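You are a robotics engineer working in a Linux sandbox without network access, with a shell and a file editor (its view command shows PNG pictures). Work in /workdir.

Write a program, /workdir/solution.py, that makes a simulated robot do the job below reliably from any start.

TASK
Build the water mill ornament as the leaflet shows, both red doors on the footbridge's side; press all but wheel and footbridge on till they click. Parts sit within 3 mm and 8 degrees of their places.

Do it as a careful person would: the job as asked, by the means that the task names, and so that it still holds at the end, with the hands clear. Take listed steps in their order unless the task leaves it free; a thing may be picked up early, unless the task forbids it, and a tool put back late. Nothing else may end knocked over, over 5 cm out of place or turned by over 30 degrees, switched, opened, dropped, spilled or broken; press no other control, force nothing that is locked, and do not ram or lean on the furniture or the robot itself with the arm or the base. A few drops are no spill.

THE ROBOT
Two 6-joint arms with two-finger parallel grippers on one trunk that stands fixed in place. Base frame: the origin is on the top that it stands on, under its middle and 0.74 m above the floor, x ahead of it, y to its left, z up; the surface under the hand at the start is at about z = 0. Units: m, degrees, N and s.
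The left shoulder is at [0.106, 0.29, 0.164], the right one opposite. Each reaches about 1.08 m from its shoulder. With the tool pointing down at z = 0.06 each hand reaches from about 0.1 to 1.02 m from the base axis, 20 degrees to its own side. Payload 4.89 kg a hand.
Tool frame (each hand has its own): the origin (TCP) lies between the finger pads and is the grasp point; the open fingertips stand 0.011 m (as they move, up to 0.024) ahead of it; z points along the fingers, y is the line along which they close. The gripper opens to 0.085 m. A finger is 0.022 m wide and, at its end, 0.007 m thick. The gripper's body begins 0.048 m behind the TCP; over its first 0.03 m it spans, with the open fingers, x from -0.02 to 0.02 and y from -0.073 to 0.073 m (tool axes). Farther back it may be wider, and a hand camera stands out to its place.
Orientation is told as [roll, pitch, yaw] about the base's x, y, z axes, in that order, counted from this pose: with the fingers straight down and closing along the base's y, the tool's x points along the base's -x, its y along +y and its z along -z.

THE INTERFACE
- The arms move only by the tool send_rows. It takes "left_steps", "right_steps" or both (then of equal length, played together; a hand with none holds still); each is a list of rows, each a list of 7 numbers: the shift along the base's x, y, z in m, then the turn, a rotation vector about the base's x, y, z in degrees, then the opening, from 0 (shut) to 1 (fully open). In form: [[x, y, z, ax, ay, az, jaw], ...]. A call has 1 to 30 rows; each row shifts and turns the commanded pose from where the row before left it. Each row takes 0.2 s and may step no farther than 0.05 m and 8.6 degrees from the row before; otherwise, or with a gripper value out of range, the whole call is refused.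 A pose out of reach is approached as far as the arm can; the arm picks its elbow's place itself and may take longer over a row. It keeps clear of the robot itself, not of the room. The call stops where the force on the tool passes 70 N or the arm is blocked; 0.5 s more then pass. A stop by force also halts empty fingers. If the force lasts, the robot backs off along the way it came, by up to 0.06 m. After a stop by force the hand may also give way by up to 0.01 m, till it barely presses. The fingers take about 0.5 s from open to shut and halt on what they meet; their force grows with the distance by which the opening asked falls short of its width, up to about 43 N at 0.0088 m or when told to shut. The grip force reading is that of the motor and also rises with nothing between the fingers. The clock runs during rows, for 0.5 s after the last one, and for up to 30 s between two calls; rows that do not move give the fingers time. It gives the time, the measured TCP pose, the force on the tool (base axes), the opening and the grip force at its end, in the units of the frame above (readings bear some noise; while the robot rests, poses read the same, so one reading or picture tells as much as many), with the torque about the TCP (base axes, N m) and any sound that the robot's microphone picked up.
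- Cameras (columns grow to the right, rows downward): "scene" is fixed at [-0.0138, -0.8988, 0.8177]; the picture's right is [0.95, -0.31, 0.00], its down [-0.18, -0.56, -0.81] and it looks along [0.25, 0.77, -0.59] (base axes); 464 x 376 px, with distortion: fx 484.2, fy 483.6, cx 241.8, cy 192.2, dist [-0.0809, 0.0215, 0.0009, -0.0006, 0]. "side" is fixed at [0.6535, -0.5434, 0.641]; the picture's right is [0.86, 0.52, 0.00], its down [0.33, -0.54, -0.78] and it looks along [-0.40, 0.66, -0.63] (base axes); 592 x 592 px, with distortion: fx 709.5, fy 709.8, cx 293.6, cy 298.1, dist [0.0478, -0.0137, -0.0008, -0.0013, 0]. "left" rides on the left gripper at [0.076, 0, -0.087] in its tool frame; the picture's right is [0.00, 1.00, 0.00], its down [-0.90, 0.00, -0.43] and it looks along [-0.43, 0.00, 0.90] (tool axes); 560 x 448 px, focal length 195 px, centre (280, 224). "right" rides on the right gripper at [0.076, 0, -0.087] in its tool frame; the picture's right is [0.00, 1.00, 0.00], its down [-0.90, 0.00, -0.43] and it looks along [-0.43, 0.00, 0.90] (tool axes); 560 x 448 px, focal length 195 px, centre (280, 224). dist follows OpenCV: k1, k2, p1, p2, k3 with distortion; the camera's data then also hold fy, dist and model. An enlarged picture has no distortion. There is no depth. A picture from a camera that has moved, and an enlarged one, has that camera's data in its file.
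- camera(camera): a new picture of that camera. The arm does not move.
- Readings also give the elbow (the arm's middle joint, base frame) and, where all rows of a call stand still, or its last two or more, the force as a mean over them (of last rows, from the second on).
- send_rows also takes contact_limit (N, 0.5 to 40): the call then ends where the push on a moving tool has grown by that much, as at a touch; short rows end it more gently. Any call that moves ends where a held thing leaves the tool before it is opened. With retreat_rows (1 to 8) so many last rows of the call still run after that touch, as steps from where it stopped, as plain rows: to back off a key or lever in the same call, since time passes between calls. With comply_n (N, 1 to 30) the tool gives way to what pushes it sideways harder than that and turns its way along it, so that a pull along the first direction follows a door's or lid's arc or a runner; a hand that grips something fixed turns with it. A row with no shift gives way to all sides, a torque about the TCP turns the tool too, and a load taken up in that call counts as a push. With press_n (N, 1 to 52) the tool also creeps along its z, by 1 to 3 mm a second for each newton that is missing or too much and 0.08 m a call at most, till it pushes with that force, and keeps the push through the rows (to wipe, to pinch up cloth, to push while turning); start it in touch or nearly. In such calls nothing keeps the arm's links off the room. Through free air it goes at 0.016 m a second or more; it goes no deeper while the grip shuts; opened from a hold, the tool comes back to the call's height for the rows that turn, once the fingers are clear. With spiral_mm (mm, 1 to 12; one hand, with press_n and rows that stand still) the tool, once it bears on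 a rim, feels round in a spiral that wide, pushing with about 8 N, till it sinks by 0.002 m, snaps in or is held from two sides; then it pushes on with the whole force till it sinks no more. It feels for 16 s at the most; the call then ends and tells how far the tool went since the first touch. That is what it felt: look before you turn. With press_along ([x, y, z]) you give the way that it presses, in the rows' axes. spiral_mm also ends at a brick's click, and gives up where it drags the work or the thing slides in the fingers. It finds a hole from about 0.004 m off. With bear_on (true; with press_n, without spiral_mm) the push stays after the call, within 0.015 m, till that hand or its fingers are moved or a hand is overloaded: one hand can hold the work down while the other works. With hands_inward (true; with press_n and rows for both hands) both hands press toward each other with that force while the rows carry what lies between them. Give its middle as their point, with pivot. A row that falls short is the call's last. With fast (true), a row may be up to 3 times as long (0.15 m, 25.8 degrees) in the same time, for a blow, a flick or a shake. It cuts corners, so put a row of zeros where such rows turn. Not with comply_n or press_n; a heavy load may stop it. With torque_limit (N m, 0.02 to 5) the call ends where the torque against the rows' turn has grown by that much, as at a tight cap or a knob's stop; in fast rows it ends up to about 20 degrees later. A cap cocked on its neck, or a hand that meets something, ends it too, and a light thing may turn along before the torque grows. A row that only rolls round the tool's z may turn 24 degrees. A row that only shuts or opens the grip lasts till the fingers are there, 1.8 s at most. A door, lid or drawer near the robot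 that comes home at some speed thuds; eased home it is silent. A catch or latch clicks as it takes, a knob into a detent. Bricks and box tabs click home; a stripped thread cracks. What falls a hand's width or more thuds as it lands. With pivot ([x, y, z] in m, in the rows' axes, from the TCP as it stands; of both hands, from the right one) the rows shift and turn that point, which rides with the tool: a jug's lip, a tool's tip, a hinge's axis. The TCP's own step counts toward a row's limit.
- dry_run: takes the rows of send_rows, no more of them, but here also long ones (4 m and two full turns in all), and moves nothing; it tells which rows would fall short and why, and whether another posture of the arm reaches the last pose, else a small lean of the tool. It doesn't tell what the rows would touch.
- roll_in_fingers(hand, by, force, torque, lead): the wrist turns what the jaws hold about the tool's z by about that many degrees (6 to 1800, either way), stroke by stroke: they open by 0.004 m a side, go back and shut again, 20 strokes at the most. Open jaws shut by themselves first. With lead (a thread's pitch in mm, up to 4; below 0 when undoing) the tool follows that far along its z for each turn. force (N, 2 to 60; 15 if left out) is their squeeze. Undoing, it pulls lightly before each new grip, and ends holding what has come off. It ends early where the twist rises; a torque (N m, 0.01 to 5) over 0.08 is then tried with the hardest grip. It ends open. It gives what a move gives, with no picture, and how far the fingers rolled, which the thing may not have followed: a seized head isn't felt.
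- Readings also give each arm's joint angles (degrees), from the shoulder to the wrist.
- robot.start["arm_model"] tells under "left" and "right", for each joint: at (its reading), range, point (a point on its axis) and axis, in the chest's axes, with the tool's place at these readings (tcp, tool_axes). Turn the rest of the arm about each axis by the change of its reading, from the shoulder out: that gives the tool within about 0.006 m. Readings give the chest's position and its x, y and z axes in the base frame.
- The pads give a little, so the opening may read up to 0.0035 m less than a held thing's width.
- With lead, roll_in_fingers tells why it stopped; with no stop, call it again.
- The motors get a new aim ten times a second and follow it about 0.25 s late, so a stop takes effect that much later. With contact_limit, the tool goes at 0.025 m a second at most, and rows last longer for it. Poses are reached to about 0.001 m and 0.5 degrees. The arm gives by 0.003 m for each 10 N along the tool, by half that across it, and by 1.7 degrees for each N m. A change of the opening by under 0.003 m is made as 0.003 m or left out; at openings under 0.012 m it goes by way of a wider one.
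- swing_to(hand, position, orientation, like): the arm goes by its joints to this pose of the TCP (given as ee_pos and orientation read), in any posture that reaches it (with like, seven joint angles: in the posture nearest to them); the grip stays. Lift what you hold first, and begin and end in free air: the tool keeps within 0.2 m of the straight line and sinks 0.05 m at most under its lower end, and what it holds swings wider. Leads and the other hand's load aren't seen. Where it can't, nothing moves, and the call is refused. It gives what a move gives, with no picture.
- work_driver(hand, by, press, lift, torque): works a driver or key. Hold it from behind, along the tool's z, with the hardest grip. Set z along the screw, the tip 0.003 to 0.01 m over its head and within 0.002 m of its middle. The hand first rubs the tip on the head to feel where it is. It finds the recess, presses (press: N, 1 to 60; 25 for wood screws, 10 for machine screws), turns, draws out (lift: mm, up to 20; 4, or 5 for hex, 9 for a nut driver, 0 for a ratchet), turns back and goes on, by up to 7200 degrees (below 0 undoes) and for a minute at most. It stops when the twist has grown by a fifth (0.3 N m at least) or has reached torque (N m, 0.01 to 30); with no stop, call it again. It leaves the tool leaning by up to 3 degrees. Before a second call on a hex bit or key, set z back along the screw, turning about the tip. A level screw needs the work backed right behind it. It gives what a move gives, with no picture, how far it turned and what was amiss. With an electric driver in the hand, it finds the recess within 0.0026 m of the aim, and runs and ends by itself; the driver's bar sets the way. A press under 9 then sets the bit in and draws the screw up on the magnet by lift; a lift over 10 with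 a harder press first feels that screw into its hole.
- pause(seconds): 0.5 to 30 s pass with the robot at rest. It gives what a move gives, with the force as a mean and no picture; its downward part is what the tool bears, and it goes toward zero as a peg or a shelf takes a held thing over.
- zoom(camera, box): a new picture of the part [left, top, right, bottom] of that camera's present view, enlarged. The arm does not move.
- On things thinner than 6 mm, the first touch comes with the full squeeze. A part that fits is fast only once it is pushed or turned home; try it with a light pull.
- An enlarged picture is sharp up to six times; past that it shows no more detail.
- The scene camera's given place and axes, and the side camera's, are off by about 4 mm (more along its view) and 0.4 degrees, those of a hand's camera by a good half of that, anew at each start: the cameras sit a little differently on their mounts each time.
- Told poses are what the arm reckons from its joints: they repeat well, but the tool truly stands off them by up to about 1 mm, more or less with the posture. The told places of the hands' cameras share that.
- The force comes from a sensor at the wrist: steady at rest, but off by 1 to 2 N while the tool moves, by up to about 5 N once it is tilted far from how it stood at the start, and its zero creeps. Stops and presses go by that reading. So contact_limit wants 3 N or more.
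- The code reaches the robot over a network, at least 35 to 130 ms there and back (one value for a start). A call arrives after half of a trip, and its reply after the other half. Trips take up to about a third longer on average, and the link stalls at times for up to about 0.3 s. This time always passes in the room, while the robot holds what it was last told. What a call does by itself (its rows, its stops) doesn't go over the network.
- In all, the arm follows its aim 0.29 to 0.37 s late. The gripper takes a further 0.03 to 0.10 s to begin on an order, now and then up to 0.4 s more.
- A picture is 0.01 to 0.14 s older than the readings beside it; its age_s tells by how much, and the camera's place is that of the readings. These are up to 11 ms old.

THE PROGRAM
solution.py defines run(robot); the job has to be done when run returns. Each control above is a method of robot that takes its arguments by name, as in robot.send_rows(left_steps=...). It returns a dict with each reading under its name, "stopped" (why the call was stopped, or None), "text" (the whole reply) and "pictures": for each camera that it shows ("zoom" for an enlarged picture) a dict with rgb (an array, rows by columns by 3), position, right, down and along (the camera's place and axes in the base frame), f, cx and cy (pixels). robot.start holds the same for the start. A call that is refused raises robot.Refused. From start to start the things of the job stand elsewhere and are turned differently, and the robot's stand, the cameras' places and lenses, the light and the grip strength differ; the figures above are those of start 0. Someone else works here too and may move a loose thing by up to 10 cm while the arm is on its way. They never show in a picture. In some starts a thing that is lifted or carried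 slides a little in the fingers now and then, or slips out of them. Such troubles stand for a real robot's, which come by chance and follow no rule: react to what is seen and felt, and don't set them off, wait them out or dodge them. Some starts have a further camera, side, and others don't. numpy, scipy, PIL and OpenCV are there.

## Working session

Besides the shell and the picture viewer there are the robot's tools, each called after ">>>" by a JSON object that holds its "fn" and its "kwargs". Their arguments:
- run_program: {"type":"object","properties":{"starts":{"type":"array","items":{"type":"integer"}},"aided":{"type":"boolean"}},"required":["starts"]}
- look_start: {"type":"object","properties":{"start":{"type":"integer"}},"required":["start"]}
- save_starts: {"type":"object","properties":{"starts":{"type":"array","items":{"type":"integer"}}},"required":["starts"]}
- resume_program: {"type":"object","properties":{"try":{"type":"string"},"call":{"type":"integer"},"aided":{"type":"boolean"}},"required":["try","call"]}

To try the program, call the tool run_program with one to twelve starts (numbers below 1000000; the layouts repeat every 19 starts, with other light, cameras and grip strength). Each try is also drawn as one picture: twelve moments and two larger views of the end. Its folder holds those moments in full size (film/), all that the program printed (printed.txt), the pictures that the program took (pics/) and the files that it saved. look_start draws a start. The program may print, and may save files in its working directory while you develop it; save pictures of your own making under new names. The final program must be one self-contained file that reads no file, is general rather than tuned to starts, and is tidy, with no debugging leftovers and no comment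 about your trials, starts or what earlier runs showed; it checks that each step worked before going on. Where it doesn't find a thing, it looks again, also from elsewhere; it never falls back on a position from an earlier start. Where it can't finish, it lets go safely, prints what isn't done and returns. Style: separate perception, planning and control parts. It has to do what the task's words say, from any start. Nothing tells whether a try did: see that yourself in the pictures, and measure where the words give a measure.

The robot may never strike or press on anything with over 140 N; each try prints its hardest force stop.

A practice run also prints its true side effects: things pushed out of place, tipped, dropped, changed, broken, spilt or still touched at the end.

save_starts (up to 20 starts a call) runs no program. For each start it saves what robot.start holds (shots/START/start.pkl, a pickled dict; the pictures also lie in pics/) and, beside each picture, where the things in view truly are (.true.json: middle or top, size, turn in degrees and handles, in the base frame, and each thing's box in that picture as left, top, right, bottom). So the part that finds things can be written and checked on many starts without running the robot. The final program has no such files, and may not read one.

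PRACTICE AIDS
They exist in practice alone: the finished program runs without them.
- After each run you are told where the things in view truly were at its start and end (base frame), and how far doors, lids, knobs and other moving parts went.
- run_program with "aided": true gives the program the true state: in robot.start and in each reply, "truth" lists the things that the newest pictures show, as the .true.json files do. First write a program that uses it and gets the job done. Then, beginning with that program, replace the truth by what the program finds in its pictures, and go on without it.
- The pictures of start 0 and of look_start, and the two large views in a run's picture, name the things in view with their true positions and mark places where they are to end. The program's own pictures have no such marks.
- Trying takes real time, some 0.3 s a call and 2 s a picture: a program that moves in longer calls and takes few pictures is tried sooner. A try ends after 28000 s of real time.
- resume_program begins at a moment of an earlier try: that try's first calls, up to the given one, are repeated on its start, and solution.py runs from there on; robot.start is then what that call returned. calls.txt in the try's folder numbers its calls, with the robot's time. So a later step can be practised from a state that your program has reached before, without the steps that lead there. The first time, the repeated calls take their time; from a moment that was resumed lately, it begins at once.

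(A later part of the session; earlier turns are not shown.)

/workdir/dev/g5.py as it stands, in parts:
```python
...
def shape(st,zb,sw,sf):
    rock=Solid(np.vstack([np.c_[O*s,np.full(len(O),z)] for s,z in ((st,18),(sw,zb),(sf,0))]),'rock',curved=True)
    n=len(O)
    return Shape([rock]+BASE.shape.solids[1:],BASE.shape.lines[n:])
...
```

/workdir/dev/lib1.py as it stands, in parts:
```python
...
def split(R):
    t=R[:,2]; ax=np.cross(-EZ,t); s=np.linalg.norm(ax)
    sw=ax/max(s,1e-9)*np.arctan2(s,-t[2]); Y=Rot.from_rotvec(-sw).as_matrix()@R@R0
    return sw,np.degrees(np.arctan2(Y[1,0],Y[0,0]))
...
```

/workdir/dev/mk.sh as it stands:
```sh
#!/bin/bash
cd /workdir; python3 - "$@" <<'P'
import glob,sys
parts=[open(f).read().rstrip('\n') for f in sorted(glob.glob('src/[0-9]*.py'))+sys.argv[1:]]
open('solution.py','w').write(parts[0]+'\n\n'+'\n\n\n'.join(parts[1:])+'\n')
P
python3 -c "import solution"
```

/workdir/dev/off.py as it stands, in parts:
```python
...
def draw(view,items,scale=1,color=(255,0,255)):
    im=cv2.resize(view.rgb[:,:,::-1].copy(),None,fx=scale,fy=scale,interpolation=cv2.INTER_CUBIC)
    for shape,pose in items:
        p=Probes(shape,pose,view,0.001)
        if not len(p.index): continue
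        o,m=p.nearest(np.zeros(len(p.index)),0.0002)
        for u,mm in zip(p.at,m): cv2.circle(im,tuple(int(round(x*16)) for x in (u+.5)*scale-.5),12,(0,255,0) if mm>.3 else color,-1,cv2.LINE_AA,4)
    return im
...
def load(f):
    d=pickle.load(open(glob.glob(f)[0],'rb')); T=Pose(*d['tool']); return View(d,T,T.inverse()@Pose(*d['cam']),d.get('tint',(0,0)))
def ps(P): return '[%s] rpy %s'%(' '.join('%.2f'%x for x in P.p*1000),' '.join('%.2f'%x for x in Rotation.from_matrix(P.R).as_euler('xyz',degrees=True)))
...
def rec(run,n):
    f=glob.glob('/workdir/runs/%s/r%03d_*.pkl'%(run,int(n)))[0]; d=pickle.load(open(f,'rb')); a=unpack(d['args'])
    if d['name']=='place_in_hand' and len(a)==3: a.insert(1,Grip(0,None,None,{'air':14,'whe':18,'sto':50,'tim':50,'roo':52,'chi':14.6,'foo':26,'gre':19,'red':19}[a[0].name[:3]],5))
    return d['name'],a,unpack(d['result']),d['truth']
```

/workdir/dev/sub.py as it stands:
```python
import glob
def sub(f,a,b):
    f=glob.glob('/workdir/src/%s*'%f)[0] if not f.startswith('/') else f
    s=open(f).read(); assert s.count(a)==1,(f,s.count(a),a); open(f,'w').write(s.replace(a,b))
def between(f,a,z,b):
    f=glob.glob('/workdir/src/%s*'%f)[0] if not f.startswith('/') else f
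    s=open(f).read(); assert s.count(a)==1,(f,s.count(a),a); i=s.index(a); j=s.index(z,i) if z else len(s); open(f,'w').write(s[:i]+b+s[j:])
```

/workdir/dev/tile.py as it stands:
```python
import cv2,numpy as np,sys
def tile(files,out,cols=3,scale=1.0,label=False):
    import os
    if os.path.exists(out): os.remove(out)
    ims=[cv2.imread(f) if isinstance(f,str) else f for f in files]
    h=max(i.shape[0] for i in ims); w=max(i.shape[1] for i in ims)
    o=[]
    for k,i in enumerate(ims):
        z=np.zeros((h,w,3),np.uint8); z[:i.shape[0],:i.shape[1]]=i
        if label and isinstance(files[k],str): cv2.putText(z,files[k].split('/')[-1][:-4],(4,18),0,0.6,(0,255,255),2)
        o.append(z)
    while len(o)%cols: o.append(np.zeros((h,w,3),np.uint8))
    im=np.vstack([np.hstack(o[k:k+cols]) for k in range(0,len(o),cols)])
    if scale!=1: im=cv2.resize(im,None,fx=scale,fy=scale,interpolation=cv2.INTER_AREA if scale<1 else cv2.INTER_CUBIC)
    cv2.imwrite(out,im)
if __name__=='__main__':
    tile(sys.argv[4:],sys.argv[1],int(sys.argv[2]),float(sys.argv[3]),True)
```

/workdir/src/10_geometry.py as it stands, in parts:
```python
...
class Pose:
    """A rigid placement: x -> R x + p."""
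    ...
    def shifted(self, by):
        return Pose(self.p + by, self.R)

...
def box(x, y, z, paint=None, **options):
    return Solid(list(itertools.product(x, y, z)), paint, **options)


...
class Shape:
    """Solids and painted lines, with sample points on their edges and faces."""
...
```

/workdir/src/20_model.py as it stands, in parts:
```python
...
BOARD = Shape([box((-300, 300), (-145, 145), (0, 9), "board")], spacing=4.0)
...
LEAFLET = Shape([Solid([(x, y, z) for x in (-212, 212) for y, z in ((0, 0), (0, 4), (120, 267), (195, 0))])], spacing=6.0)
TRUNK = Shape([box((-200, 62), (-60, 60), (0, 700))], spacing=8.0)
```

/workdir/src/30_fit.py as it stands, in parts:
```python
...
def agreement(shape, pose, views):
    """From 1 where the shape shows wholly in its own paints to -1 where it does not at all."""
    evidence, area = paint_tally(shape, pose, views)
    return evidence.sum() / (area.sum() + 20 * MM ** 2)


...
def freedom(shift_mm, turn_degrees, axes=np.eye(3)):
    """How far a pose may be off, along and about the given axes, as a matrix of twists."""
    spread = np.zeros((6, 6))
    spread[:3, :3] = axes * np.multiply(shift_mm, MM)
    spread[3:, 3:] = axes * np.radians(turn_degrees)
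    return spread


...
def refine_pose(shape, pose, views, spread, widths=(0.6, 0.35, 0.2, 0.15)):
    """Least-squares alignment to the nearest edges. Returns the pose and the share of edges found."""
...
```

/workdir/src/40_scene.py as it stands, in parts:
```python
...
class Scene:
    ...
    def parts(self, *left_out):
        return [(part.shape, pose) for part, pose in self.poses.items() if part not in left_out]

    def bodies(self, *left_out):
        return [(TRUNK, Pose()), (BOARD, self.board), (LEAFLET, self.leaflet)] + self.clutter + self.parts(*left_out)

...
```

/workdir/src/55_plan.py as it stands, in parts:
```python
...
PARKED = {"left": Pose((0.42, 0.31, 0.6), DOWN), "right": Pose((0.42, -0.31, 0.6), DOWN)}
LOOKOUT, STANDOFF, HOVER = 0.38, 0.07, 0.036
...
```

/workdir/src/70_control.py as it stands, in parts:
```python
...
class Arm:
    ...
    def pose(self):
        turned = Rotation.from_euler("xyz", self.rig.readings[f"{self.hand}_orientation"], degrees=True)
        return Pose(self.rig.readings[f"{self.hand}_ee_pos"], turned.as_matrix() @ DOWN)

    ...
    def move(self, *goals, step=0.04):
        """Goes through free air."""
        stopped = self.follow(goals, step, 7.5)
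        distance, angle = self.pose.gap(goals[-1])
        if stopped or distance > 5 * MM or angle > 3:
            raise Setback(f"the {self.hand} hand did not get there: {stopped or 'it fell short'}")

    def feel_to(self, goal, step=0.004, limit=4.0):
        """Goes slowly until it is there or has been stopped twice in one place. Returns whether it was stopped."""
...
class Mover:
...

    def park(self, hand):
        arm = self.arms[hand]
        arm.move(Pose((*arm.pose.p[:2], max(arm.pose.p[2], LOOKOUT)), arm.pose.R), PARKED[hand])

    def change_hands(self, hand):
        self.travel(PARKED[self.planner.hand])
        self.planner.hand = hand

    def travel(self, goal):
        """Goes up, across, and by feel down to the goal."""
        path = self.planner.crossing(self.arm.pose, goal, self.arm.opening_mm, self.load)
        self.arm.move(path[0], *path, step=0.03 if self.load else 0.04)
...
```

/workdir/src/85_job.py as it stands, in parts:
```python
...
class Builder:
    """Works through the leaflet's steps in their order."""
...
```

View /workdir/view/a.png

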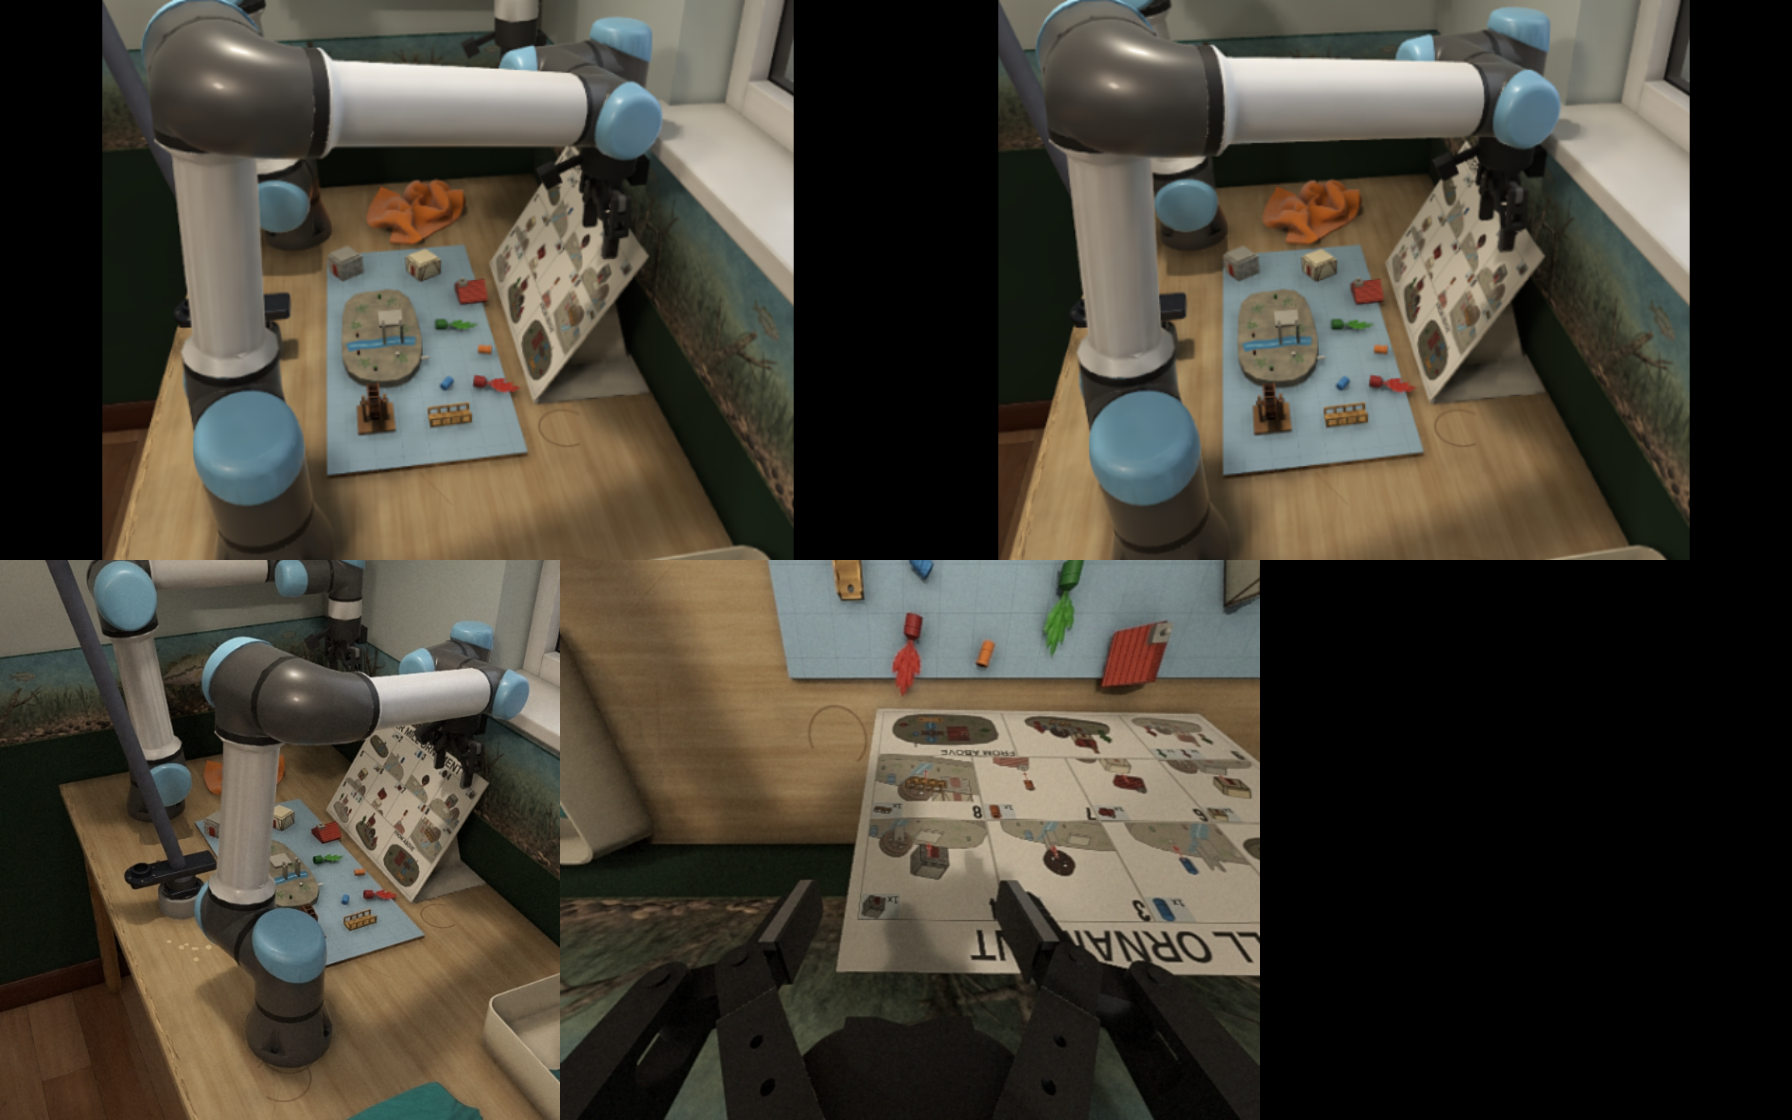

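```bash
cd /workdir; cat > dev/x1.py <<'E'
def run(robot):
    b=Builder(robot); rig=b.mover.rig; f=rig.call
    def g(c,**k):
        r=f(c,**k); print([l for l in r['text'].split('\n') if l.startswith(('t:','stopped','right_ee','right_con','right_torq','right_ori','heard'))], np.round(list(k.values())[0][:4],3).tolist()); return r
    rig.call=g
    for h in ('left','right','right'):
        try: b.mover.park(h)
        except Setback as s: pass
E
bash dev/mk.sh dev/x1.py
```

```text
(no output)
```

>>> {"fn": "run_program", "kwargs": {"starts": [56], "aided": true}}

```text
start 56: the program ran to its end; ended at 5 s after 3 calls; force stops 2, the hardest at 86 N; side effects: none; picture: runs/021_start56/film.png
truly, at the start (base frame, m): ornament rock base middle [0.22, -0.001, 0.038], turned -90.0 degrees; mill wheel middle [0.2, -0.2, 0.047], turned -90.0 degrees; footbridge middle [0.312, -0.216, 0.019], turned 2.0 degrees; air stone middle [0.317, -0.141, 0.016], turned 142.0 degrees; stone mill storey middle [0.164, 0.229, 0.032], turned -59.0 degrees; timbered mill storey middle [0.317, 0.204, 0.029], turned -62.0 degrees; mill roof middle [0.397, 0.109, 0.03], turned 3.0 degrees; chimney pot middle [0.393, -0.066, 0.016], turned -113.0 degrees; green plastic plant middle [0.357, 0.013, 0.015], turned 92.0 degrees; red plastic plant middle [0.398, -0.155, 0.015], turned 79.0 degrees; water mill leaflet middle [0.548, 0.013, 0.133], turned -91.0 degrees; orange towel middle [0.339, 0.469, 0.022], its own corners [[0.429, 0.48, 0.003], [0.346, 0.569, 0.003], [0.255, 0.58, 0.022], [0.258, 0.341, 0.005]], 30% lying open; blue project board middle [0.27, 0.0, 0.005], turned -90.0 degrees; wooden wheel rest middle [0.2, -0.2, 0.031], turned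 -90.0 degrees
truly, at the end (base frame, m): ornament rock base middle [0.22, -0.001, 0.038], turned -90.0 degrees; mill wheel middle [0.2, -0.2, 0.047], turned -90.0 degrees; footbridge middle [0.312, -0.216, 0.019], turned 2.0 degrees; air stone middle [0.317, -0.141, 0.016], turned 142.0 degrees; stone mill storey middle [0.164, 0.229, 0.032], turned -59.0 degrees; timbered mill storey middle [0.317, 0.204, 0.029], turned -62.0 degrees; mill roof middle [0.397, 0.109, 0.03], turned 3.0 degrees; chimney pot middle [0.393, -0.066, 0.016], turned -113.0 degrees; green plastic plant middle [0.357, 0.013, 0.015], turned 92.0 degrees; red plastic plant middle [0.398, -0.155, 0.015], turned 79.0 degrees; water mill leaflet middle [0.548, 0.013, 0.133], turned -91.0 degrees; blue project board middle [0.27, 0.0, 0.005], turned -90.0 degrees; wooden wheel rest middle [0.2, -0.2, 0.031], turned -90.0 degrees
['t: 2.5', 'right_ee_pos: [0.5396, -0.154, 0.2789]', 'right_orientation: [0.0, 0.0, 0.0]', 'right_contact_force: [-0.2, 0.1, 0.0]', 'right_torque: [-0.01, -0.03, 0.0]'] [[0.0, 0.0, 0.02, 0.0, 0.0, 0.0, 1.0], [0.0, 0.0, 0.02, 0.0, 0.0, 0.0, 1.0], [-0.013, 0.009, 0.037, 0.0, 0.0, 0.0, 1.0], [-0.013, 0.009, 0.037, 0.0, 0.0, 0.0, 1.0]]
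['t: 3.6', 'right_ee_pos: [0.5307, -0.154, 0.2952]', 'right_orientation: [0.1, 4.8, 0.0]', 'right_contact_force: [2.2, 1.1, -4.6]', 'right_torque: [-0.19, 0.51, 0.05]', 'stopped in row 3 (right hand): the force on the tool passed its limit at 85 N (the readings are from after the stop); the commanded pose is now the measured one'] [[0.0, 0.0, 0.034, 0.0, 0.0, 0.0, 1.0], [0.0, 0.0, 0.034, 0.0, 0.0, 0.0, 1.0], [0.0, 0.0, 0.034, 0.0, 0.0, 0.0, 1.0], [-0.015, -0.019, 0.027, 0.0, 0.0, 0.0, 1.0]]
['t: 4.8', 'right_ee_pos: [0.5221, -0.1543, 0.3009]', 'right_orientation: [0.1, 10.1, 0.0]', 'right_contact_force: [1.0, -0.8, -3.8]', 'right_torque: [0.04, 0.32, -0.07]', 'stopped in row 3 (right hand): the force on the tool passed its limit at 86 N (the readings are from after the stop); the commanded pose is now the measured one'] [[0.0, 0.0, 0.028, 0.0, 0.0, -0.0, 1.0], [0.0, 0.0, 0.028, 0.0, 0.0, 0.0, 1.0], [0.0, 0.0, 0.028, 0.0, 0.0, 0.0, 1.0], [-0.014, -0.019, 0.027, -0.012, -0.6, 0.001, 1.0]]
```

```bash
cd /workdir; python3 - <<'E'
import pickle,glob,json,numpy as np,cv2
ims=[]
cands=[]
for n in (56,37,75,94,18,8,12,69,14,71):
    s=pickle.load(open('shots/%d/start.pkl'%n,'rb'))
    for c in ('scene','side'):
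        p=s['pictures'][c]; R=np.array([p['right'],p['down'],p['along']]); 
        q=(np.array([[0.58,y,0.43] for y in (-.3,0,.3)])-p['position'])@R.T; u=q[:,:2]/q[:,2:]*p['f']+[p['cx'],p['cy']]
        h,w=p['rgb'].shape[:2]; ok=((u>0)&(u<[w,h])).all(1).sum()
        if ok>=2: cands.append((n,c,p))
print([(n,c,np.round(p['position'],2).tolist()) for n,c,p in cands])
for n,c,p in cands[:6]:
    R=np.array([p['right'],p['down'],p['along']]); im=p['rgb'][:,:,::-1].copy(); k=560/im.shape[0]; im=cv2.resize(im,None,fx=k,fy=k)
    K=np.array([[p['f'],0,p['cx']],[0,p.get('fy',p['f']),p['cy']],[0,0,1]])
    for (x,z),col in (((0.58,0.41),(0,0,255)),((0.58,0.44),(0,255,255)),((0.65,0.0),(255,0,255)),((0.65,0.41),(0,255,0))):
        q=(np.array([[x,y,z] for y in np.arange(-.45,.6,.05)])-p['position'])@R.T
        u=cv2.projectPoints(q,np.zeros(3),np.zeros(3),K,np.array(p['dist'],float))[0][:,0]*k
        for a in u: cv2.circle(im,tuple(int(v) for v in a),2,col,-1)
    ims.append(np.pad(im,((0,0),(0,700-im.shape[1]),(0,0)))[:560])
while len(ims)<4: ims.append(ims[0]*0)
cv2.imwrite('view/a.png',np.vstack([np.hstack(ims[:2]),np.hstack(ims[2:4])]))
E
```

```text
[(56, 'scene', [0.21, -1.01, 0.79]), (56, 'side', [-0.32, -1.24, 1.0]), (37, 'scene', [-0.02, -0.91, 1.5]), (75, 'scene', [0.34, -0.94, 1.47]), (75, 'side', [0.02, 0.11, 1.02]), (94, 'side', [0.29, -1.35, 1.07]), (18, 'scene', [0.31, -0.69, 1.19]), (18, 'side', [-0.23, 0.02, 1.32]), (8, 'scene', [0.45, -0.93, 0.81]), (8, 'side', [0.04, -0.01, 1.03]), (12, 'side', [-0.03, 0.11, 1.11]), (69, 'scene', [-0.04, -0.4, 0.94]), (71, 'scene', [0.05, 0.05, 1.03])]
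```

View /workdir/view/a.png

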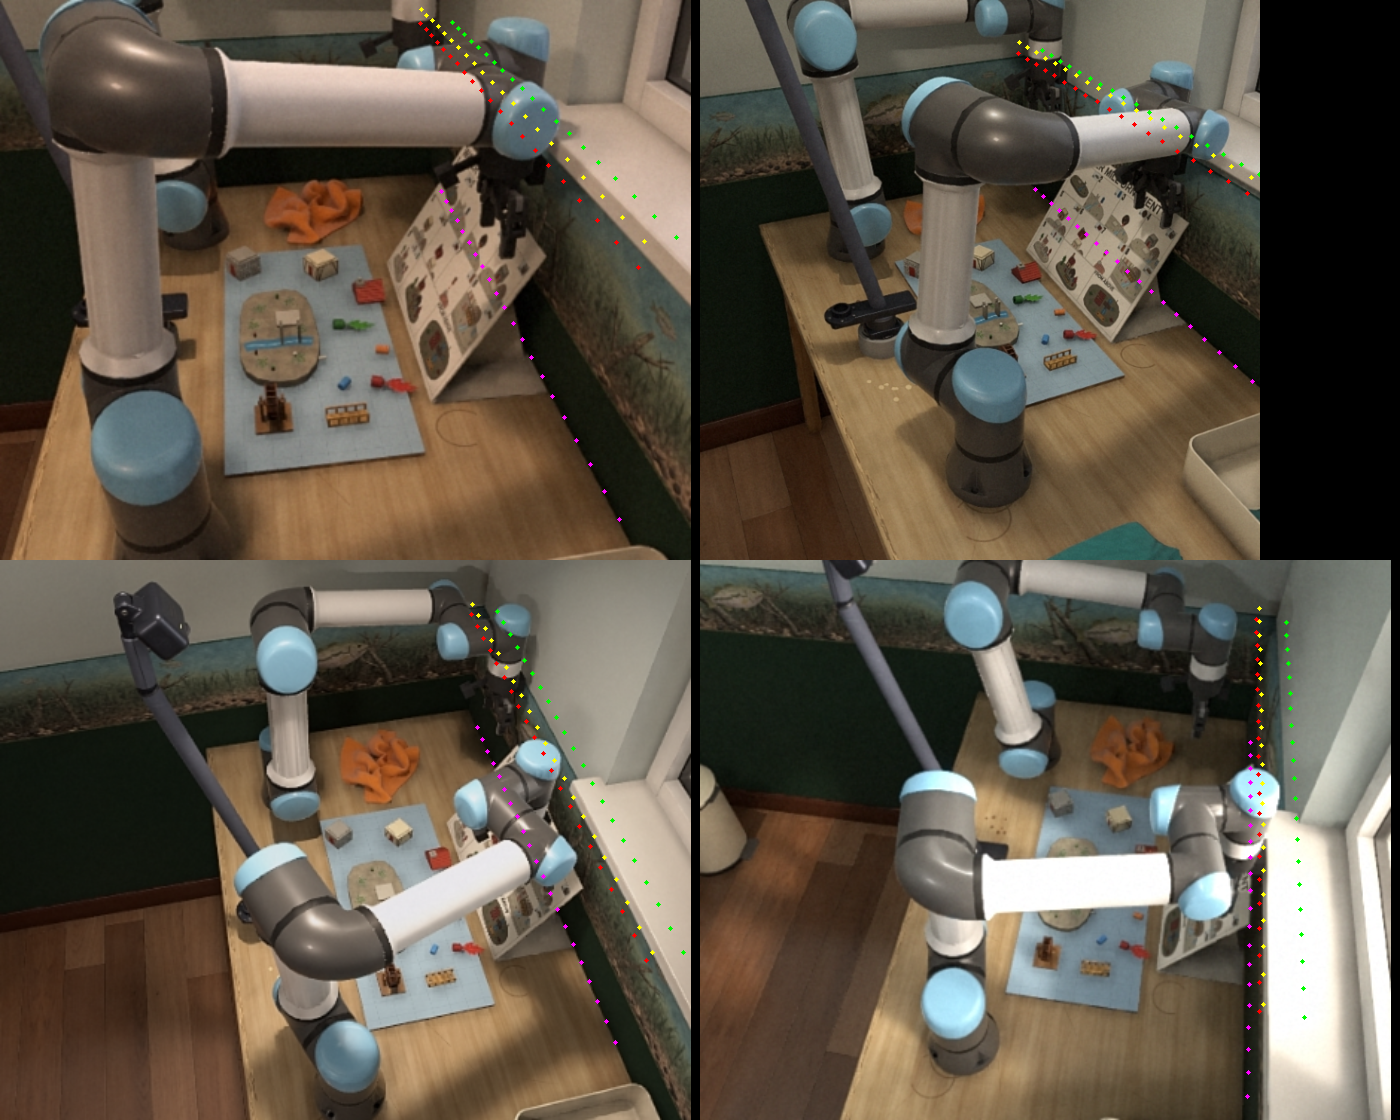

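```bash
cd /workdir; python3 - <<'E'
import pickle,numpy as np,cv2
def floor(n,c,px,k):
    p=pickle.load(open('shots/%d/start.pkl'%n,'rb'))['pictures'][c]; R=np.array([p['right'],p['down'],p['along']]); k=560/p['rgb'].shape[0]
    K=np.array([[p['f'],0,p['cx']],[0,p.get('fy',p['f']),p['cy']],[0,0,1]])
    u=cv2.undistortPoints(np.array(px,float)[:,None]/k,K,np.array(p['dist'],float))[:,0]; r=np.c_[u,np.ones(len(u))]@R
    print(np.round(p['position']-r*p['position'][2]/r[:,2:],3))
floor(37,'scene',[(208,748-560),(440,722-560)],1); floor(75,'scene',[(985-700,700-560),(1150-700,708-560)],1)
E
cd dev; python3 - <<'E'
from sub import *
sub('20','''TRUNK = Shape(''','''# The corner of the room, from the board's middle: the wall behind the leaflet, its window sill and the wall on the left.
WALLS = Shape([box((375, 500), (-900, 800), (0, 1000)), box((315, 400), (-900, 250), (400, 445)),
               box((-300, 500), (680, 800), (0, 1000))], spacing=30.0)
TRUNK = Shape(''')
sub('40','''        return [(TRUNK, Pose()), (BOARD, self.board), (LEAFLET, self.leaflet)] + self.clutter + self.parts(*left_out)''',
'''        fixtures = [(TRUNK, Pose()), (WALLS, Pose(self.board.p)), (BOARD, self.board), (LEAFLET, self.leaflet)]
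        return fixtures + self.clutter + self.parts(*left_out)''')
between('70','    def park(self, hand):','    def change_hands','''    def park(self, hand):
        """Takes a hand back from the window sill by feel, and then up."""
        arm = self.arms[hand]
        if arm.pose.p[2] < PARKED[hand].p[2] - 0.01:
            for _ in range(3):
                if not arm.feel_to(Pose((PARKED[hand].p[0], *arm.pose.p[1:]), arm.pose.R), limit=8):
                    break
                arm.feel_to(arm.pose.shifted((0.003, 0, 0.015)), limit=8)
        arm.move(Pose((*arm.pose.p[:2], max(arm.pose.p[2], LOOKOUT)), arm.pose.R), PARKED[hand])

''')
E
cd ..; for r in 38 40 46 52; do echo == $r; grep -v "feel False\|trim\|pinpoint\|shut" runs/019_start$r/log.txt | cut -c1-190; done
```

```text
[[-0.142  0.635  0.   ]
 [ 0.548  0.598  0.   ]]
[[-0.128  0.601 -0.   ]
 [ 0.357  0.644  0.   ]]
== 38
9/11 #1 revise base:[257.1 42.9 9.2|1.0 -0.4 -149.0] T-err[ 0.4 -2.1  0.2] tilt0 yaw-149.0 0.8s
18/32 #2 mount_from_base d[-2.1 -1.8 1.0|0.0 -0.1 0.1] [258.7 41.5 9.0|0.0 -0.0 -149.1] True 2.3s
18/32 #3 revise wheel rest:[310.1 -162.2 8.8|-1.9 2.7 -177.9] T-err[ 1.1  0.1 -0.3] tilt0 yaw-88.0 air stone:[408.3 -123.8 16.1|85.6 -52.3 -70.7] T-err[-0.3 -0.8  0.7] tilt90 yaw107.0 wheel:
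23/55 #4 identify green plant n2 [415.2 -1.5 20.6|-97.8 -1.5 -128.3] sure=True d[-1.9 0.7 3.5|130.6 -108.9 -19.0] sh0.34 ag0.85 T-err[ 0.2 -0.9  0.4] tilt98 yaw51.0 1.2s
51/100 DROPPED green plant T[0.352, -0.085, 0.015] T-err[-0.7 -0.2  0. ] tilt98 yaw-132.0
51/100 #8 revise  0.4s
55/106 #9 identify wheel n2 [308.6 -163.8 46.2|0.0 -4.3 -87.4] sure=True d[0.4 0.7 -0.2|-3.2 -0.0 0.8] sh0.25 ag0.79 T-err[ 0.6 -0.8 -0.8] tilt0 yaw-88.0 1.8s
80/148 DROPPED wheel T[0.381, 0.271, 0.029] T-err[-41.2 -34.8   0. ] tilt68 yaw-76.0
80/148 #13 revise  0.3s
86/166 #14 identify red plant n2 [522.0 112.1 20.7|-97.8 -5.4 144.8] sure=True d[-1.1 1.6 -0.3|-103.5 -128.1 -20.1] sh0.22 ag0.82 T-err[-0.1 -0.9  0.4] tilt98 yaw-37.0 1.4s
90/178 SETBACK the wheel has been moved @ check_surroundings < grasp < _collect < run < <module>
94/183 #15 identify chimney pot n2 [443.4 -52.9 15.7|87.7 7.5 -33.7] sure=True d[12.2 19.0 -1.1|-1.0 -1.7 -177.7] sh0.17 ag0.79 T-err[ 0.3 -0.1  0.2] tilt88 yaw138.0 0.9s
98/192 #16 identify stone storey n2 [362.8 323.4 8.6|0.0 0.3 99.0] sure=True d[-1.6 0.9 0.6|-0.1 -0.8 -89.8] sh0.15 ag0.65 T-err[ 0.9 -0.5 -0.9] tilt0 yaw99.0 1.6s
107/213    feel True off [-0.91  0.51  4.94] F [-0.2  0.1 -0.2] 
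110/220 SETBACK the stone storey was not caught @ grasp < _collect < run < <module> < _run_code
114/226 #18 identify timbered storey n2 [442.6 251.6 9.0|0.0 -0.0 26.0] sure=True d[-0.4 2.4 -1.0|1.6 -0.4 179.8] sh0.25 ag0.77 T-err[ 0.7 -0.5 -0.5] tilt0 yaw26.0 2.1s
127/255    ! ['heard: thud']
140/271 DROPPED timbered storey T[0.453, -0.202, 0.029] T-err[-3.3  5.4  0. ] tilt180 yaw-24.0
140/271 #22 revise footbridge:moved [520.1 -127.5 9.3|-1.3 0.8 -87.9] T-err[ 0.3 -2.7 -0.6] tilt0 yaw-88.0 air stone:moved [383.2 -120.3 16.4|89.9 -51.5 127.6] T-err[-0.1 -1.6  0.4] tilt90 y
144/278 #23 identify roof n2 [446.2 156.7 9.0|-0.0 0.0 -87.8] sure=True d[-1.4 0.8 1.6|-0.1 -0.3 0.0] sh0.11 ag0.87 T-err[ 0.2 -0.3  0. ] tilt0 yaw-88.0 1.2s
159/315    ! ['heard: thud']
172/330 DROPPED roof T[0.338, -0.068, 0.024] T-err[ 0.8 -0.3  0. ] tilt135 yaw44.0
172/330 #27 revise air stone:moved [428.6 -170.0 17.0|94.1 -48.6 125.8] T-err[-0.8 -1.1  0.4] tilt90 yaw-49.0 0.3s
176/338 #28 identify footbridge n2 [520.3 -125.8 8.5|0.2 0.2 -88.5] sure=True d[0.2 1.7 -0.8|-0.5 -1.5 -0.6] sh0.26 ag0.83 T-err[ 0.3 -0.9 -1.3] tilt0 yaw-88.0 2.0s
202/383 DROPPED footbridge T[0.343, 0.141, 0.037] T-err[-7.8 -3.   0. ] tilt0 yaw-57.0
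202/383 #32 revise  0.0s
206/389 #33 identify air stone n2 [429.5 -169.6 16.0|90.0 -52.5 132.6] sure=True d[0.9 0.4 -1.0|4.7 0.4 3.7] sh0.41 ag0.78 T-err[-0.4 -0.1  0. ] tilt90 yaw-49.0 0.8s
== 40
9/11 #1 revise base:[304.1 49.2 12.7|-0.0 -0.7 -89.7] T-err[ 2.7 -1.2  3.7] tilt0 yaw-90.0 0.7s
18/32 #2 mount_from_base d[-0.1 -0.2 2.2|-0.2 -0.2 0.2] [305.8 50.5 9.0|0.0 -0.1 -89.8] True 2.3s
18/32 #3 revise wheel rest:[285.9 -146.0 7.7|-1.8 2.2 -179.7] T-err[ 1.1  1.3 -1.3] tilt0 yaw-90.0 air stone:[497.7 85.4 15.6|83.5 -48.7 -141.2] T-err[-0.4  0.5  0.4] tilt90 yaw-145.0 wheel:
22/49 #4 identify timbered storey n2 [435.2 253.7 9.0|0.0 -0.0 -45.9] sure=True d[-0.2 -0.2 0.4|0.2 0.1 0.0] sh0.36 ag0.75 T-err[-0.8 -0.3 -0.5] tilt0 yaw-46.0 2.3s
48/96 DROPPED timbered storey T[0.154, -0.107, 0.025] T-err[3.8 0.8 0. ] tilt90 yaw108.0
48/96 #8 revise  0.5s
52/103 #9 identify roof n2 [433.5 167.7 9.0|0.0 0.0 -89.8] sure=True d[-0.1 -0.6 1.1|-0.5 -1.2 -0.3] sh0.46 ag0.88 T-err[-0.5 -0.3  0. ] tilt0 yaw-90.0 1.1s
80/155 DROPPED roof T[0.343, -0.119, 0.037] T-err[-2.8 -3.1  0. ] tilt17 yaw74.0
80/155 #13 revise  0.3s
84/162 #14 identify stone storey n2 [352.5 281.6 9.0|-0.1 -0.0 -173.9] sure=True d[0.8 0.3 -1.2|0.0 -0.3 0.1] sh0.46 ag0.87 T-err[-0.5 -0.4 -0.5] tilt0 yaw-174.0 1.8s
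111/215 DROPPED stone storey T[0.519, -0.039, 0.028] T-err[-4.2 -1.4  0. ] tilt10 yaw-63.0
111/215 #18 revise red plant:moved [379.4 -56.4 17.4|94.6 -3.0 60.2] T-err[ 1.5 -1.1 -0.7] tilt97 yaw62.0 green plant:moved [485.7 86.0 20.0|97.5 -10.5 -24.9] T-err[0.7 0.4 0.1] tilt98 yaw-2
115/221 #19 identify footbridge n2 [390.4 -153.2 9.0|0.0 -0.1 76.6] sure=True d[6.4 -1.0 -0.3|0.9 -1.5 166.4] sh0.55 ag0.67 T-err[-0.6 -0.2 -0.8] tilt0 yaw-103.0 1.6s
140/268 DROPPED footbridge T[0.31, -0.04, 0.037] T-err[-11.1  -0.3   0. ] tilt0 yaw106.0
140/268 #23 revise  0.2s
144/275 #24 identify wheel n2 [278.4 -148.1 47.3|0.1 0.7 -92.1] sure=True d[-5.6 0.8 3.3|-1.0 -0.3 -1.8] sh0.41 ag0.85 T-err[-0.6 -0.1  0.3] tilt0 yaw-92.0 1.6s
162/305 DROPPED wheel T[-0.021, 0.302, 0.028] T-err[4.  2.5 0. ] tilt169 yaw178.0
162/305 #28 revise  0.2s
166/315 #29 identify air stone n2 [498.9 85.6 16.0|90.0 -52.5 -142.0] sure=True d[1.2 0.2 0.4|-5.5 0.4 4.2] sh0.34 ag0.80 T-err[ 0.1  0.3 -0. ] tilt90 yaw-143.0 0.7s
170/321 #30 identify red plant n2 [377.8 -55.3 20.6|97.9 10.4 61.1] sure=True d[-1.6 1.1 3.2|-10.1 9.5 0.6] sh0.37 ag0.86 T-err[-0.6 -0.4  0.2] tilt97 yaw62.0 1.7s
174/329 #31 identify green plant n2 [484.8 86.1 20.7|97.8 1.5 -24.1] sure=True d[-0.9 0.1 0.8|5.3 10.7 0.9] sh0.39 ag0.82 T-err[-0.6  0.7  0.4] tilt98 yaw-22.0 1.6s
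178/337 #32 identify chimney pot n2 None sure=False None  T[0.319, -0.14, 0.016] 0.1s
178/337 SETBACK the chimney pot is not as it seemed @ inspect < _collect < run < <module> < _run_code
== 46
9/10 #1 revise base:[221.7 41.7 12.5|0.6 -0.2 -91.6] T-err[ 4.  -0.   3.6] tilt0 yaw-92.0 0.9s
18/32 #2 mount_from_base d[-0.0 0.3 3.9|0.0 -0.2 0.0] [221.3 41.7 9.0|-0.0 -0.0 -91.6] True 2.5s
18/32 #3 revise wheel rest:[197.1 -153.6 7.9|-2.4 2.1 178.3] T-err[ 2.2  1.5 -1.1] tilt0 yaw-92.0 air stone:[371.2 202.6 17.0|92.0 -52.5 -134.0] T-err[1.1 0.1 0.8] tilt90 yaw-131.0 wheel:[19
22/49 #4 identify stone storey n2 [332.1 317.6 9.0|0.0 0.0 -141.7] sure=True d[-1.2 -0.7 0.4|-0.4 -0.2 -0.1] sh0.54 ag0.67 T-err[ 0.1 -0.4 -0.5] tilt0 yaw-142.0 1.8s
32/72 #6 identify wheel n2 [193.8 -155.4 46.8|0.1 -2.5 -91.9] sure=True d[-1.3 0.6 0.5|-4.5 0.3 -0.1] sh0.36 ag0.70 T-err[-0.2  0.6 -0.2] tilt0 yaw-92.0 1.7s
57/125 DROPPED wheel T[0.481, 0.471, 0.02] T-err[-5.2  4.3  0. ] tilt82 yaw-4.0
57/125 #10 revise  0.4s
61/131 #11 identify air stone n2 [352.8 218.3 15.9|-90.0 -52.5 -130.4] sure=True d[-18.4 15.7 -1.1|73.3 80.8 -142.1] sh0.40 ag0.76 T-err[ 0.2  0.2 -0.1] tilt90 yaw-130.0 0.8s
65/138 #12 identify roof n2 [352.6 154.4 9.0|-0.0 0.0 -91.6] sure=True d[-1.4 -1.1 0.9|-0.3 -0.9 -0.5] sh0.36 ag0.89 T-err[ 0.6 -0.6 -0. ] tilt0 yaw-92.0 1.1s
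85/180 SETBACK no clear path @ crossing < travel < _collect < run < <module>
89/187 #15 identify chimney pot n2 [248.3 -143.6 15.7|87.8 7.5 162.7] sure=True d[-1.0 -0.0 0.1|2.9 -2.6 0.2] sh0.38 ag0.81 T-err[ 0.5 -0.1  0.2] tilt88 yaw170.0 0.7s
93/193 #16 identify footbridge n2 [330.6 -130.7 9.0|0.0 0.0 169.8] sure=True d[-1.4 -0.3 -0.0|-1.2 -1.9 179.7] sh0.60 ag0.65 T-err[ 0.6 -0.6 -0.8] tilt0 yaw170.0 1.9s
121/247 DROPPED footbridge T[0.233, 0.182, 0.033] T-err[-1.8  2.1  0. ] tilt29 yaw-44.0
121/247 #20 revise  0.2s
125/255 #21 identify green plant n2 [403.1 -26.2 20.7|97.8 0.6 -65.3] sure=True d[-1.8 -0.3 2.3|9.6 3.1 0.8] sh0.37 ag0.86 T-err[0.2 0.3 0.4] tilt98 yaw-64.0 1.6s
129/262 #22 identify red plant n2 [379.0 47.5 20.7|97.9 9.4 -38.5] sure=True d[-1.3 -0.7 1.8|14.1 13.3 2.6] sh0.43 ag0.87 T-err[-0.3 -0.5  0.3] tilt97 yaw-38.0 1.6s
133/270 #23 identify timbered storey n2 [245.0 227.3 9.0|-0.0 0.1 -136.1] sure=True d[-0.6 1.0 -0.1|1.2 -0.2 0.3] sh0.36 ag0.68 T-err[-0.1  0.3 -0.5] tilt0 yaw-136.0 1.6s
161/322 DROPPED timbered storey T[0.249, -0.151, 0.032] T-err[2.9 3.6 0. ] tilt6 yaw-65.0
161/322 #27 revise  0.0s
== 52
9/11 #1 revise base:[207.0 -36.6 6.7|0.6 -0.4 -88.4] T-err[ 3.2  4.  -2.3] tilt0 yaw-88.0 1.1s
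18/33 #2 mount_from_base d[-0.0 -2.4 -3.0|0.0 -0.2 -0.0] [207.8 -39.5 9.0|0.0 -0.0 -88.3] True 2.5s
18/33 #3 revise wheel rest:[193.8 -236.8 8.3|-2.3 -2.8 2.1] T-err[ 1.7  2.  -0.8] tilt0 yaw-88.0 air stone:[358.2 -61.2 16.4|100.3 -52.8 136.1] T-err[ 1.6  0.6 -0.8] tilt90 yaw146.0 wheel:[1
22/50 #4 identify red plant n2 [407.1 -256.0 20.7|97.8 2.5 -154.5] sure=True d[-0.9 -0.5 0.8|5.7 -9.8 2.0] sh0.38 ag0.84 T-err[ 0.3 -0.2  0.3] tilt98 yaw-154.0 1.6s
26/57 #5 identify roof n2 [332.5 81.2 9.0|-0.0 0.0 -88.3] sure=True d[-0.3 -0.4 0.1|-0.3 0.2 0.2] sh0.27 ag0.94 T-err[ 0.5  0.2 -0. ] tilt0 yaw-88.0 1.6s
46/100 SETBACK no clear path @ crossing < travel < _collect < run < <module>
50/107 #8 identify footbridge n2 [268.7 -238.1 9.0|0.0 0.0 -168.9] sure=True d[-0.2 -1.2 -0.9|-1.6 -1.4 179.6] sh0.31 ag0.74 T-err[ 0.7 -0.1 -0.8] tilt0 yaw-169.0 2.0s
76/150 DROPPED footbridge T[0.225, -0.041, 0.042] T-err[-9.5  0.7  0. ] tilt74 yaw-177.0
76/150 #12 revise  0.4s
80/156 #13 identify timbered storey n2 [324.9 -4.8 9.0|-0.0 0.0 9.5] sure=True d[-1.0 -0.2 0.7|1.5 -0.0 -179.8] sh0.21 ag0.78 T-err[ 1.   0.1 -0.5] tilt0 yaw10.0 1.8s
106/206 DROPPED timbered storey T[0.358, -0.012, 0.029] T-err[-1.8 -2.4  0. ] tilt180 yaw75.0
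106/206 #17 revise  0.3s
110/212 #18 identify wheel n2 [191.6 -238.5 46.1|-0.1 7.9 91.6] sure=True d[-0.1 0.2 1.5|-8.9 -0.4 0.0] sh0.57 ag0.64 T-err[ 0.6 -0.5 -0.9] tilt0 yaw-88.0 1.5s
135/255 DROPPED wheel T[0.079, -0.175, 0.02] T-err[5.2 4.7 0. ] tilt112 yaw-100.0
135/255 #22 revise  0.2s
139/263 #23 identify chimney pot n2 [435.1 -111.2 6.7|87.8 7.5 -177.8] sure=True d[-0.2 -21.1 0.6|0.7 -6.5 -175.2] sh0.36 ag0.94 T-err[1.6 0.8 0.2] tilt88 yaw9.0 0.8s
143/271 #24 identify stone storey n2 [342.7 189.6 9.0|-0.0 -0.0 -92.2] sure=True d[-0.4 0.2 -0.6|0.1 -0.4 0.1] sh0.29 ag0.64 T-err[ 0.6  0.6 -0.5] tilt0 yaw-92.0 2.1s
154/297    ! ['heard: thud', 'stopped in row 11 (right hand): the held thing left the tool; the commanded pose is now the measured one']
154/297 SETBACK the right hand did not get there: stopped in row 11 (right hand): the held thing left the tool; the commanded pose is now the measured one @ move < travel < _collect < run < 
158/303 #26 identify air stone n2 [357.9 -62.0 16.0|90.0 -52.4 145.3] sure=True d[-0.3 -0.7 -0.4|4.6 -4.2 1.0] sh0.39 ag0.82 T-err[ 1.2  0.1 -0. ] tilt90 yaw146.0 1.0s
162/308 #27 identify green plant n2 [349.8 -85.5 20.7|97.9 9.5 -71.9] sure=True d[-0.1 -0.3 0.7|14.9 2.4 1.5] sh0.38 ag0.89 T-err[ 1.  -0.1  0.3] tilt97 yaw-72.0 1.9s
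```

```bash
cd /workdir; sed -i 's/box((-300, 500), (680, 800), (0, 1000))/box((-300, 500), (600, 800), (0, 1000))/' src/20_model.py; grep -n -A9 "#16 identify" runs/019_start38/log.txt | cut -c1-170;  grep -A4 "#4 identify" runs/019_start46/log.txt | cut -c1-170; cd dev; cat show.py; cat > h3.py <<'E'
from off import *
ims=[]
for run,n in (('019_start38',17),('019_start46',5)):
    k,a,r,t=rec(run,n); part,P,v=a
    print(k,ps(P),ps(v.tool),refine_pose(part.shape,P,[v],freedom(1.5,.8))[1],agreement(part.shape,P,[v]),v.tint)
    ims.append(draw(v,[(part.shape,P)]))
    for px in ((280,200),(250,150),(300,260)): print(v.rgb[px[1]-5:px[1]+5,px[0]-5:px[0]+5].mean((0,1)),v.hues[px[1]-5:px[1]+5,px[0]-5:px[0]+5].mean((0,1))-v.tint)
cv2.imwrite('/workdir/view/a.png',np.hstack(ims))
E
OMP_NUM_THREADS=1 python3 h3.py
```

```text
23:98/192 #16 identify stone storey n2 [362.8 323.4 8.6|0.0 0.3 99.0] sure=True d[-1.6 0.9 0.6|-0.1 -0.8 -89.8] sh0.15 ag0.65 T-err[ 0.9 -0.5 -0.9] tilt0 yaw99.0 1.6s
24-101/206    feel False off [0.51 0.   0.85] F [0.1 0.7 0.4] 
25-103/206 #17 pinpoint stone storey d[-0.2 0.0 0.0|0.0 0.0 -0.3] sh0.48 ag0.58 T-err[ 0.7 -0.5 -0.9] tilt0 yaw99.0 0.1s
26-107/213    feel True off [-0.91  0.51  4.94] F [-0.2  0.1 -0.2] 
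27-110/220    feel False off [ 0.01 -0.5   0.  ] F [ 0.5  0.1 -0.2] 
28-110/220 SETBACK the stone storey was not caught @ grasp < _collect < run < <module> < _run_code
29-114/226 #18 identify timbered storey n2 [442.6 251.6 9.0|0.0 -0.0 26.0] sure=True d[-0.4 2.4 -1.0|1.6 -0.4 179.8] sh0.25 ag0.77 T-err[ 0.7 -0.5 -0.5] tilt0 yaw26.0 2.1
30-117/235    feel False off [ 0.25  0.47 -0.32] F [0.1 0.2 0.4] 
31-119/235 #19 pinpoint timbered storey d[-0.3 0.4 -0.0|0.0 0.0 -0.1] sh0.51 ag0.73 T-err[ 0.3 -0.1 -0.5] tilt0 yaw26.0 0.1s
32-121/240    feel False off [-0.41  0.29  0.88] F [ 0.  -0.2  0.5] 
22/49 #4 identify stone storey n2 [332.1 317.6 9.0|0.0 0.0 -141.7] sure=True d[-1.2 -0.7 0.4|-0.4 -0.2 -0.1] sh0.54 ag0.67 T-err[ 0.1 -0.4 -0.5] tilt0 yaw-142.0 1.8s
26/64    feel False off [-0.07 -0.38 -0.17] F [-0.5 -0.1  0.5] 
28/64 #5 pinpoint stone storey None  T[0.332, 0.318, 0.032] 0.1s
28/64 SETBACK the stone storey is no longer where it was @ pinpoint < grasp < _collect < run < <module>
32/72 #6 identify wheel n2 [193.8 -155.4 46.8|0.1 -2.5 -91.9] sure=True d[-1.3 0.6 0.5|-4.5 0.3 -0.1] sh0.36 ag0.70 T-err[-0.2  0.6 -0.2] tilt0 yaw-92.0 1.7s
from off import *
def pics(run,n):
    name,a,r,t=rec(run,n)
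    if name=='identify': ims=[draw(v,[(a[0].shape,r[0] or a[2].poses[a[0]])]) for v in a[1]]
    elif name=='pinpoint': ims=[draw(a[2],[(a[0].shape,r or a[1])])]
    elif name=='place_in_hand': ims=[draw(a[3],[(a[0].shape,a[3].tool@r)])]
    elif name=='revise': revise(*a); ims=[draw(a[1],a[0].parts())]
    elif name=='mount_from_base':
        for v in a[1]: v.camera=v.tool@(r[0] if r else a[2])
        ims=[draw(v,[(BASE.shape,r[1] if r else a[0].poses[BASE])]) for v in a[1]]
    for im in ims: cv2.putText(im,'%s %s'%(n,name),(4,18),0,0.6,(0,255,255),2)
    return ims
if __name__=='__main__':
    ims=[i for n in sys.argv[2:] for i in pics(sys.argv[1],n)]
    cols=min(len(ims),3 if len(ims)!=4 else 2); tile(ims,'/workdir/view/a.png',cols,min(1,1400/(cols*ims[0].shape[1])))
pinpoint [362.80 323.38 8.57] rpy 0.04 0.31 99.01 [363.30 323.90 103.90] rpy -179.90 -0.10 -171.00 0.48716328210694665 0.3829139763411581 [-0.1648  0.0128]
[63.35 65.27 54.41] [ 0.1378 -0.1778]
[54.79 55.47 47.87] [ 0.1554 -0.1469]
[63.29 64.88 54.91] [ 0.142  -0.1652]
pinpoint [332.15 317.57 8.99] rpy 0.03 0.03 -141.73 [332.00 317.20 103.30] rpy -179.80 -0.10 -51.60 0.43872319074818095 -0.31322051423147307 [-0.1196  0.0272]
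[50.32 49.45 41.74] [ 0.1343 -0.1772]
[41.4  40.94 33.36] [ 0.1299 -0.2021]
[49.35 49.08 40.79] [ 0.1242 -0.1901]
```

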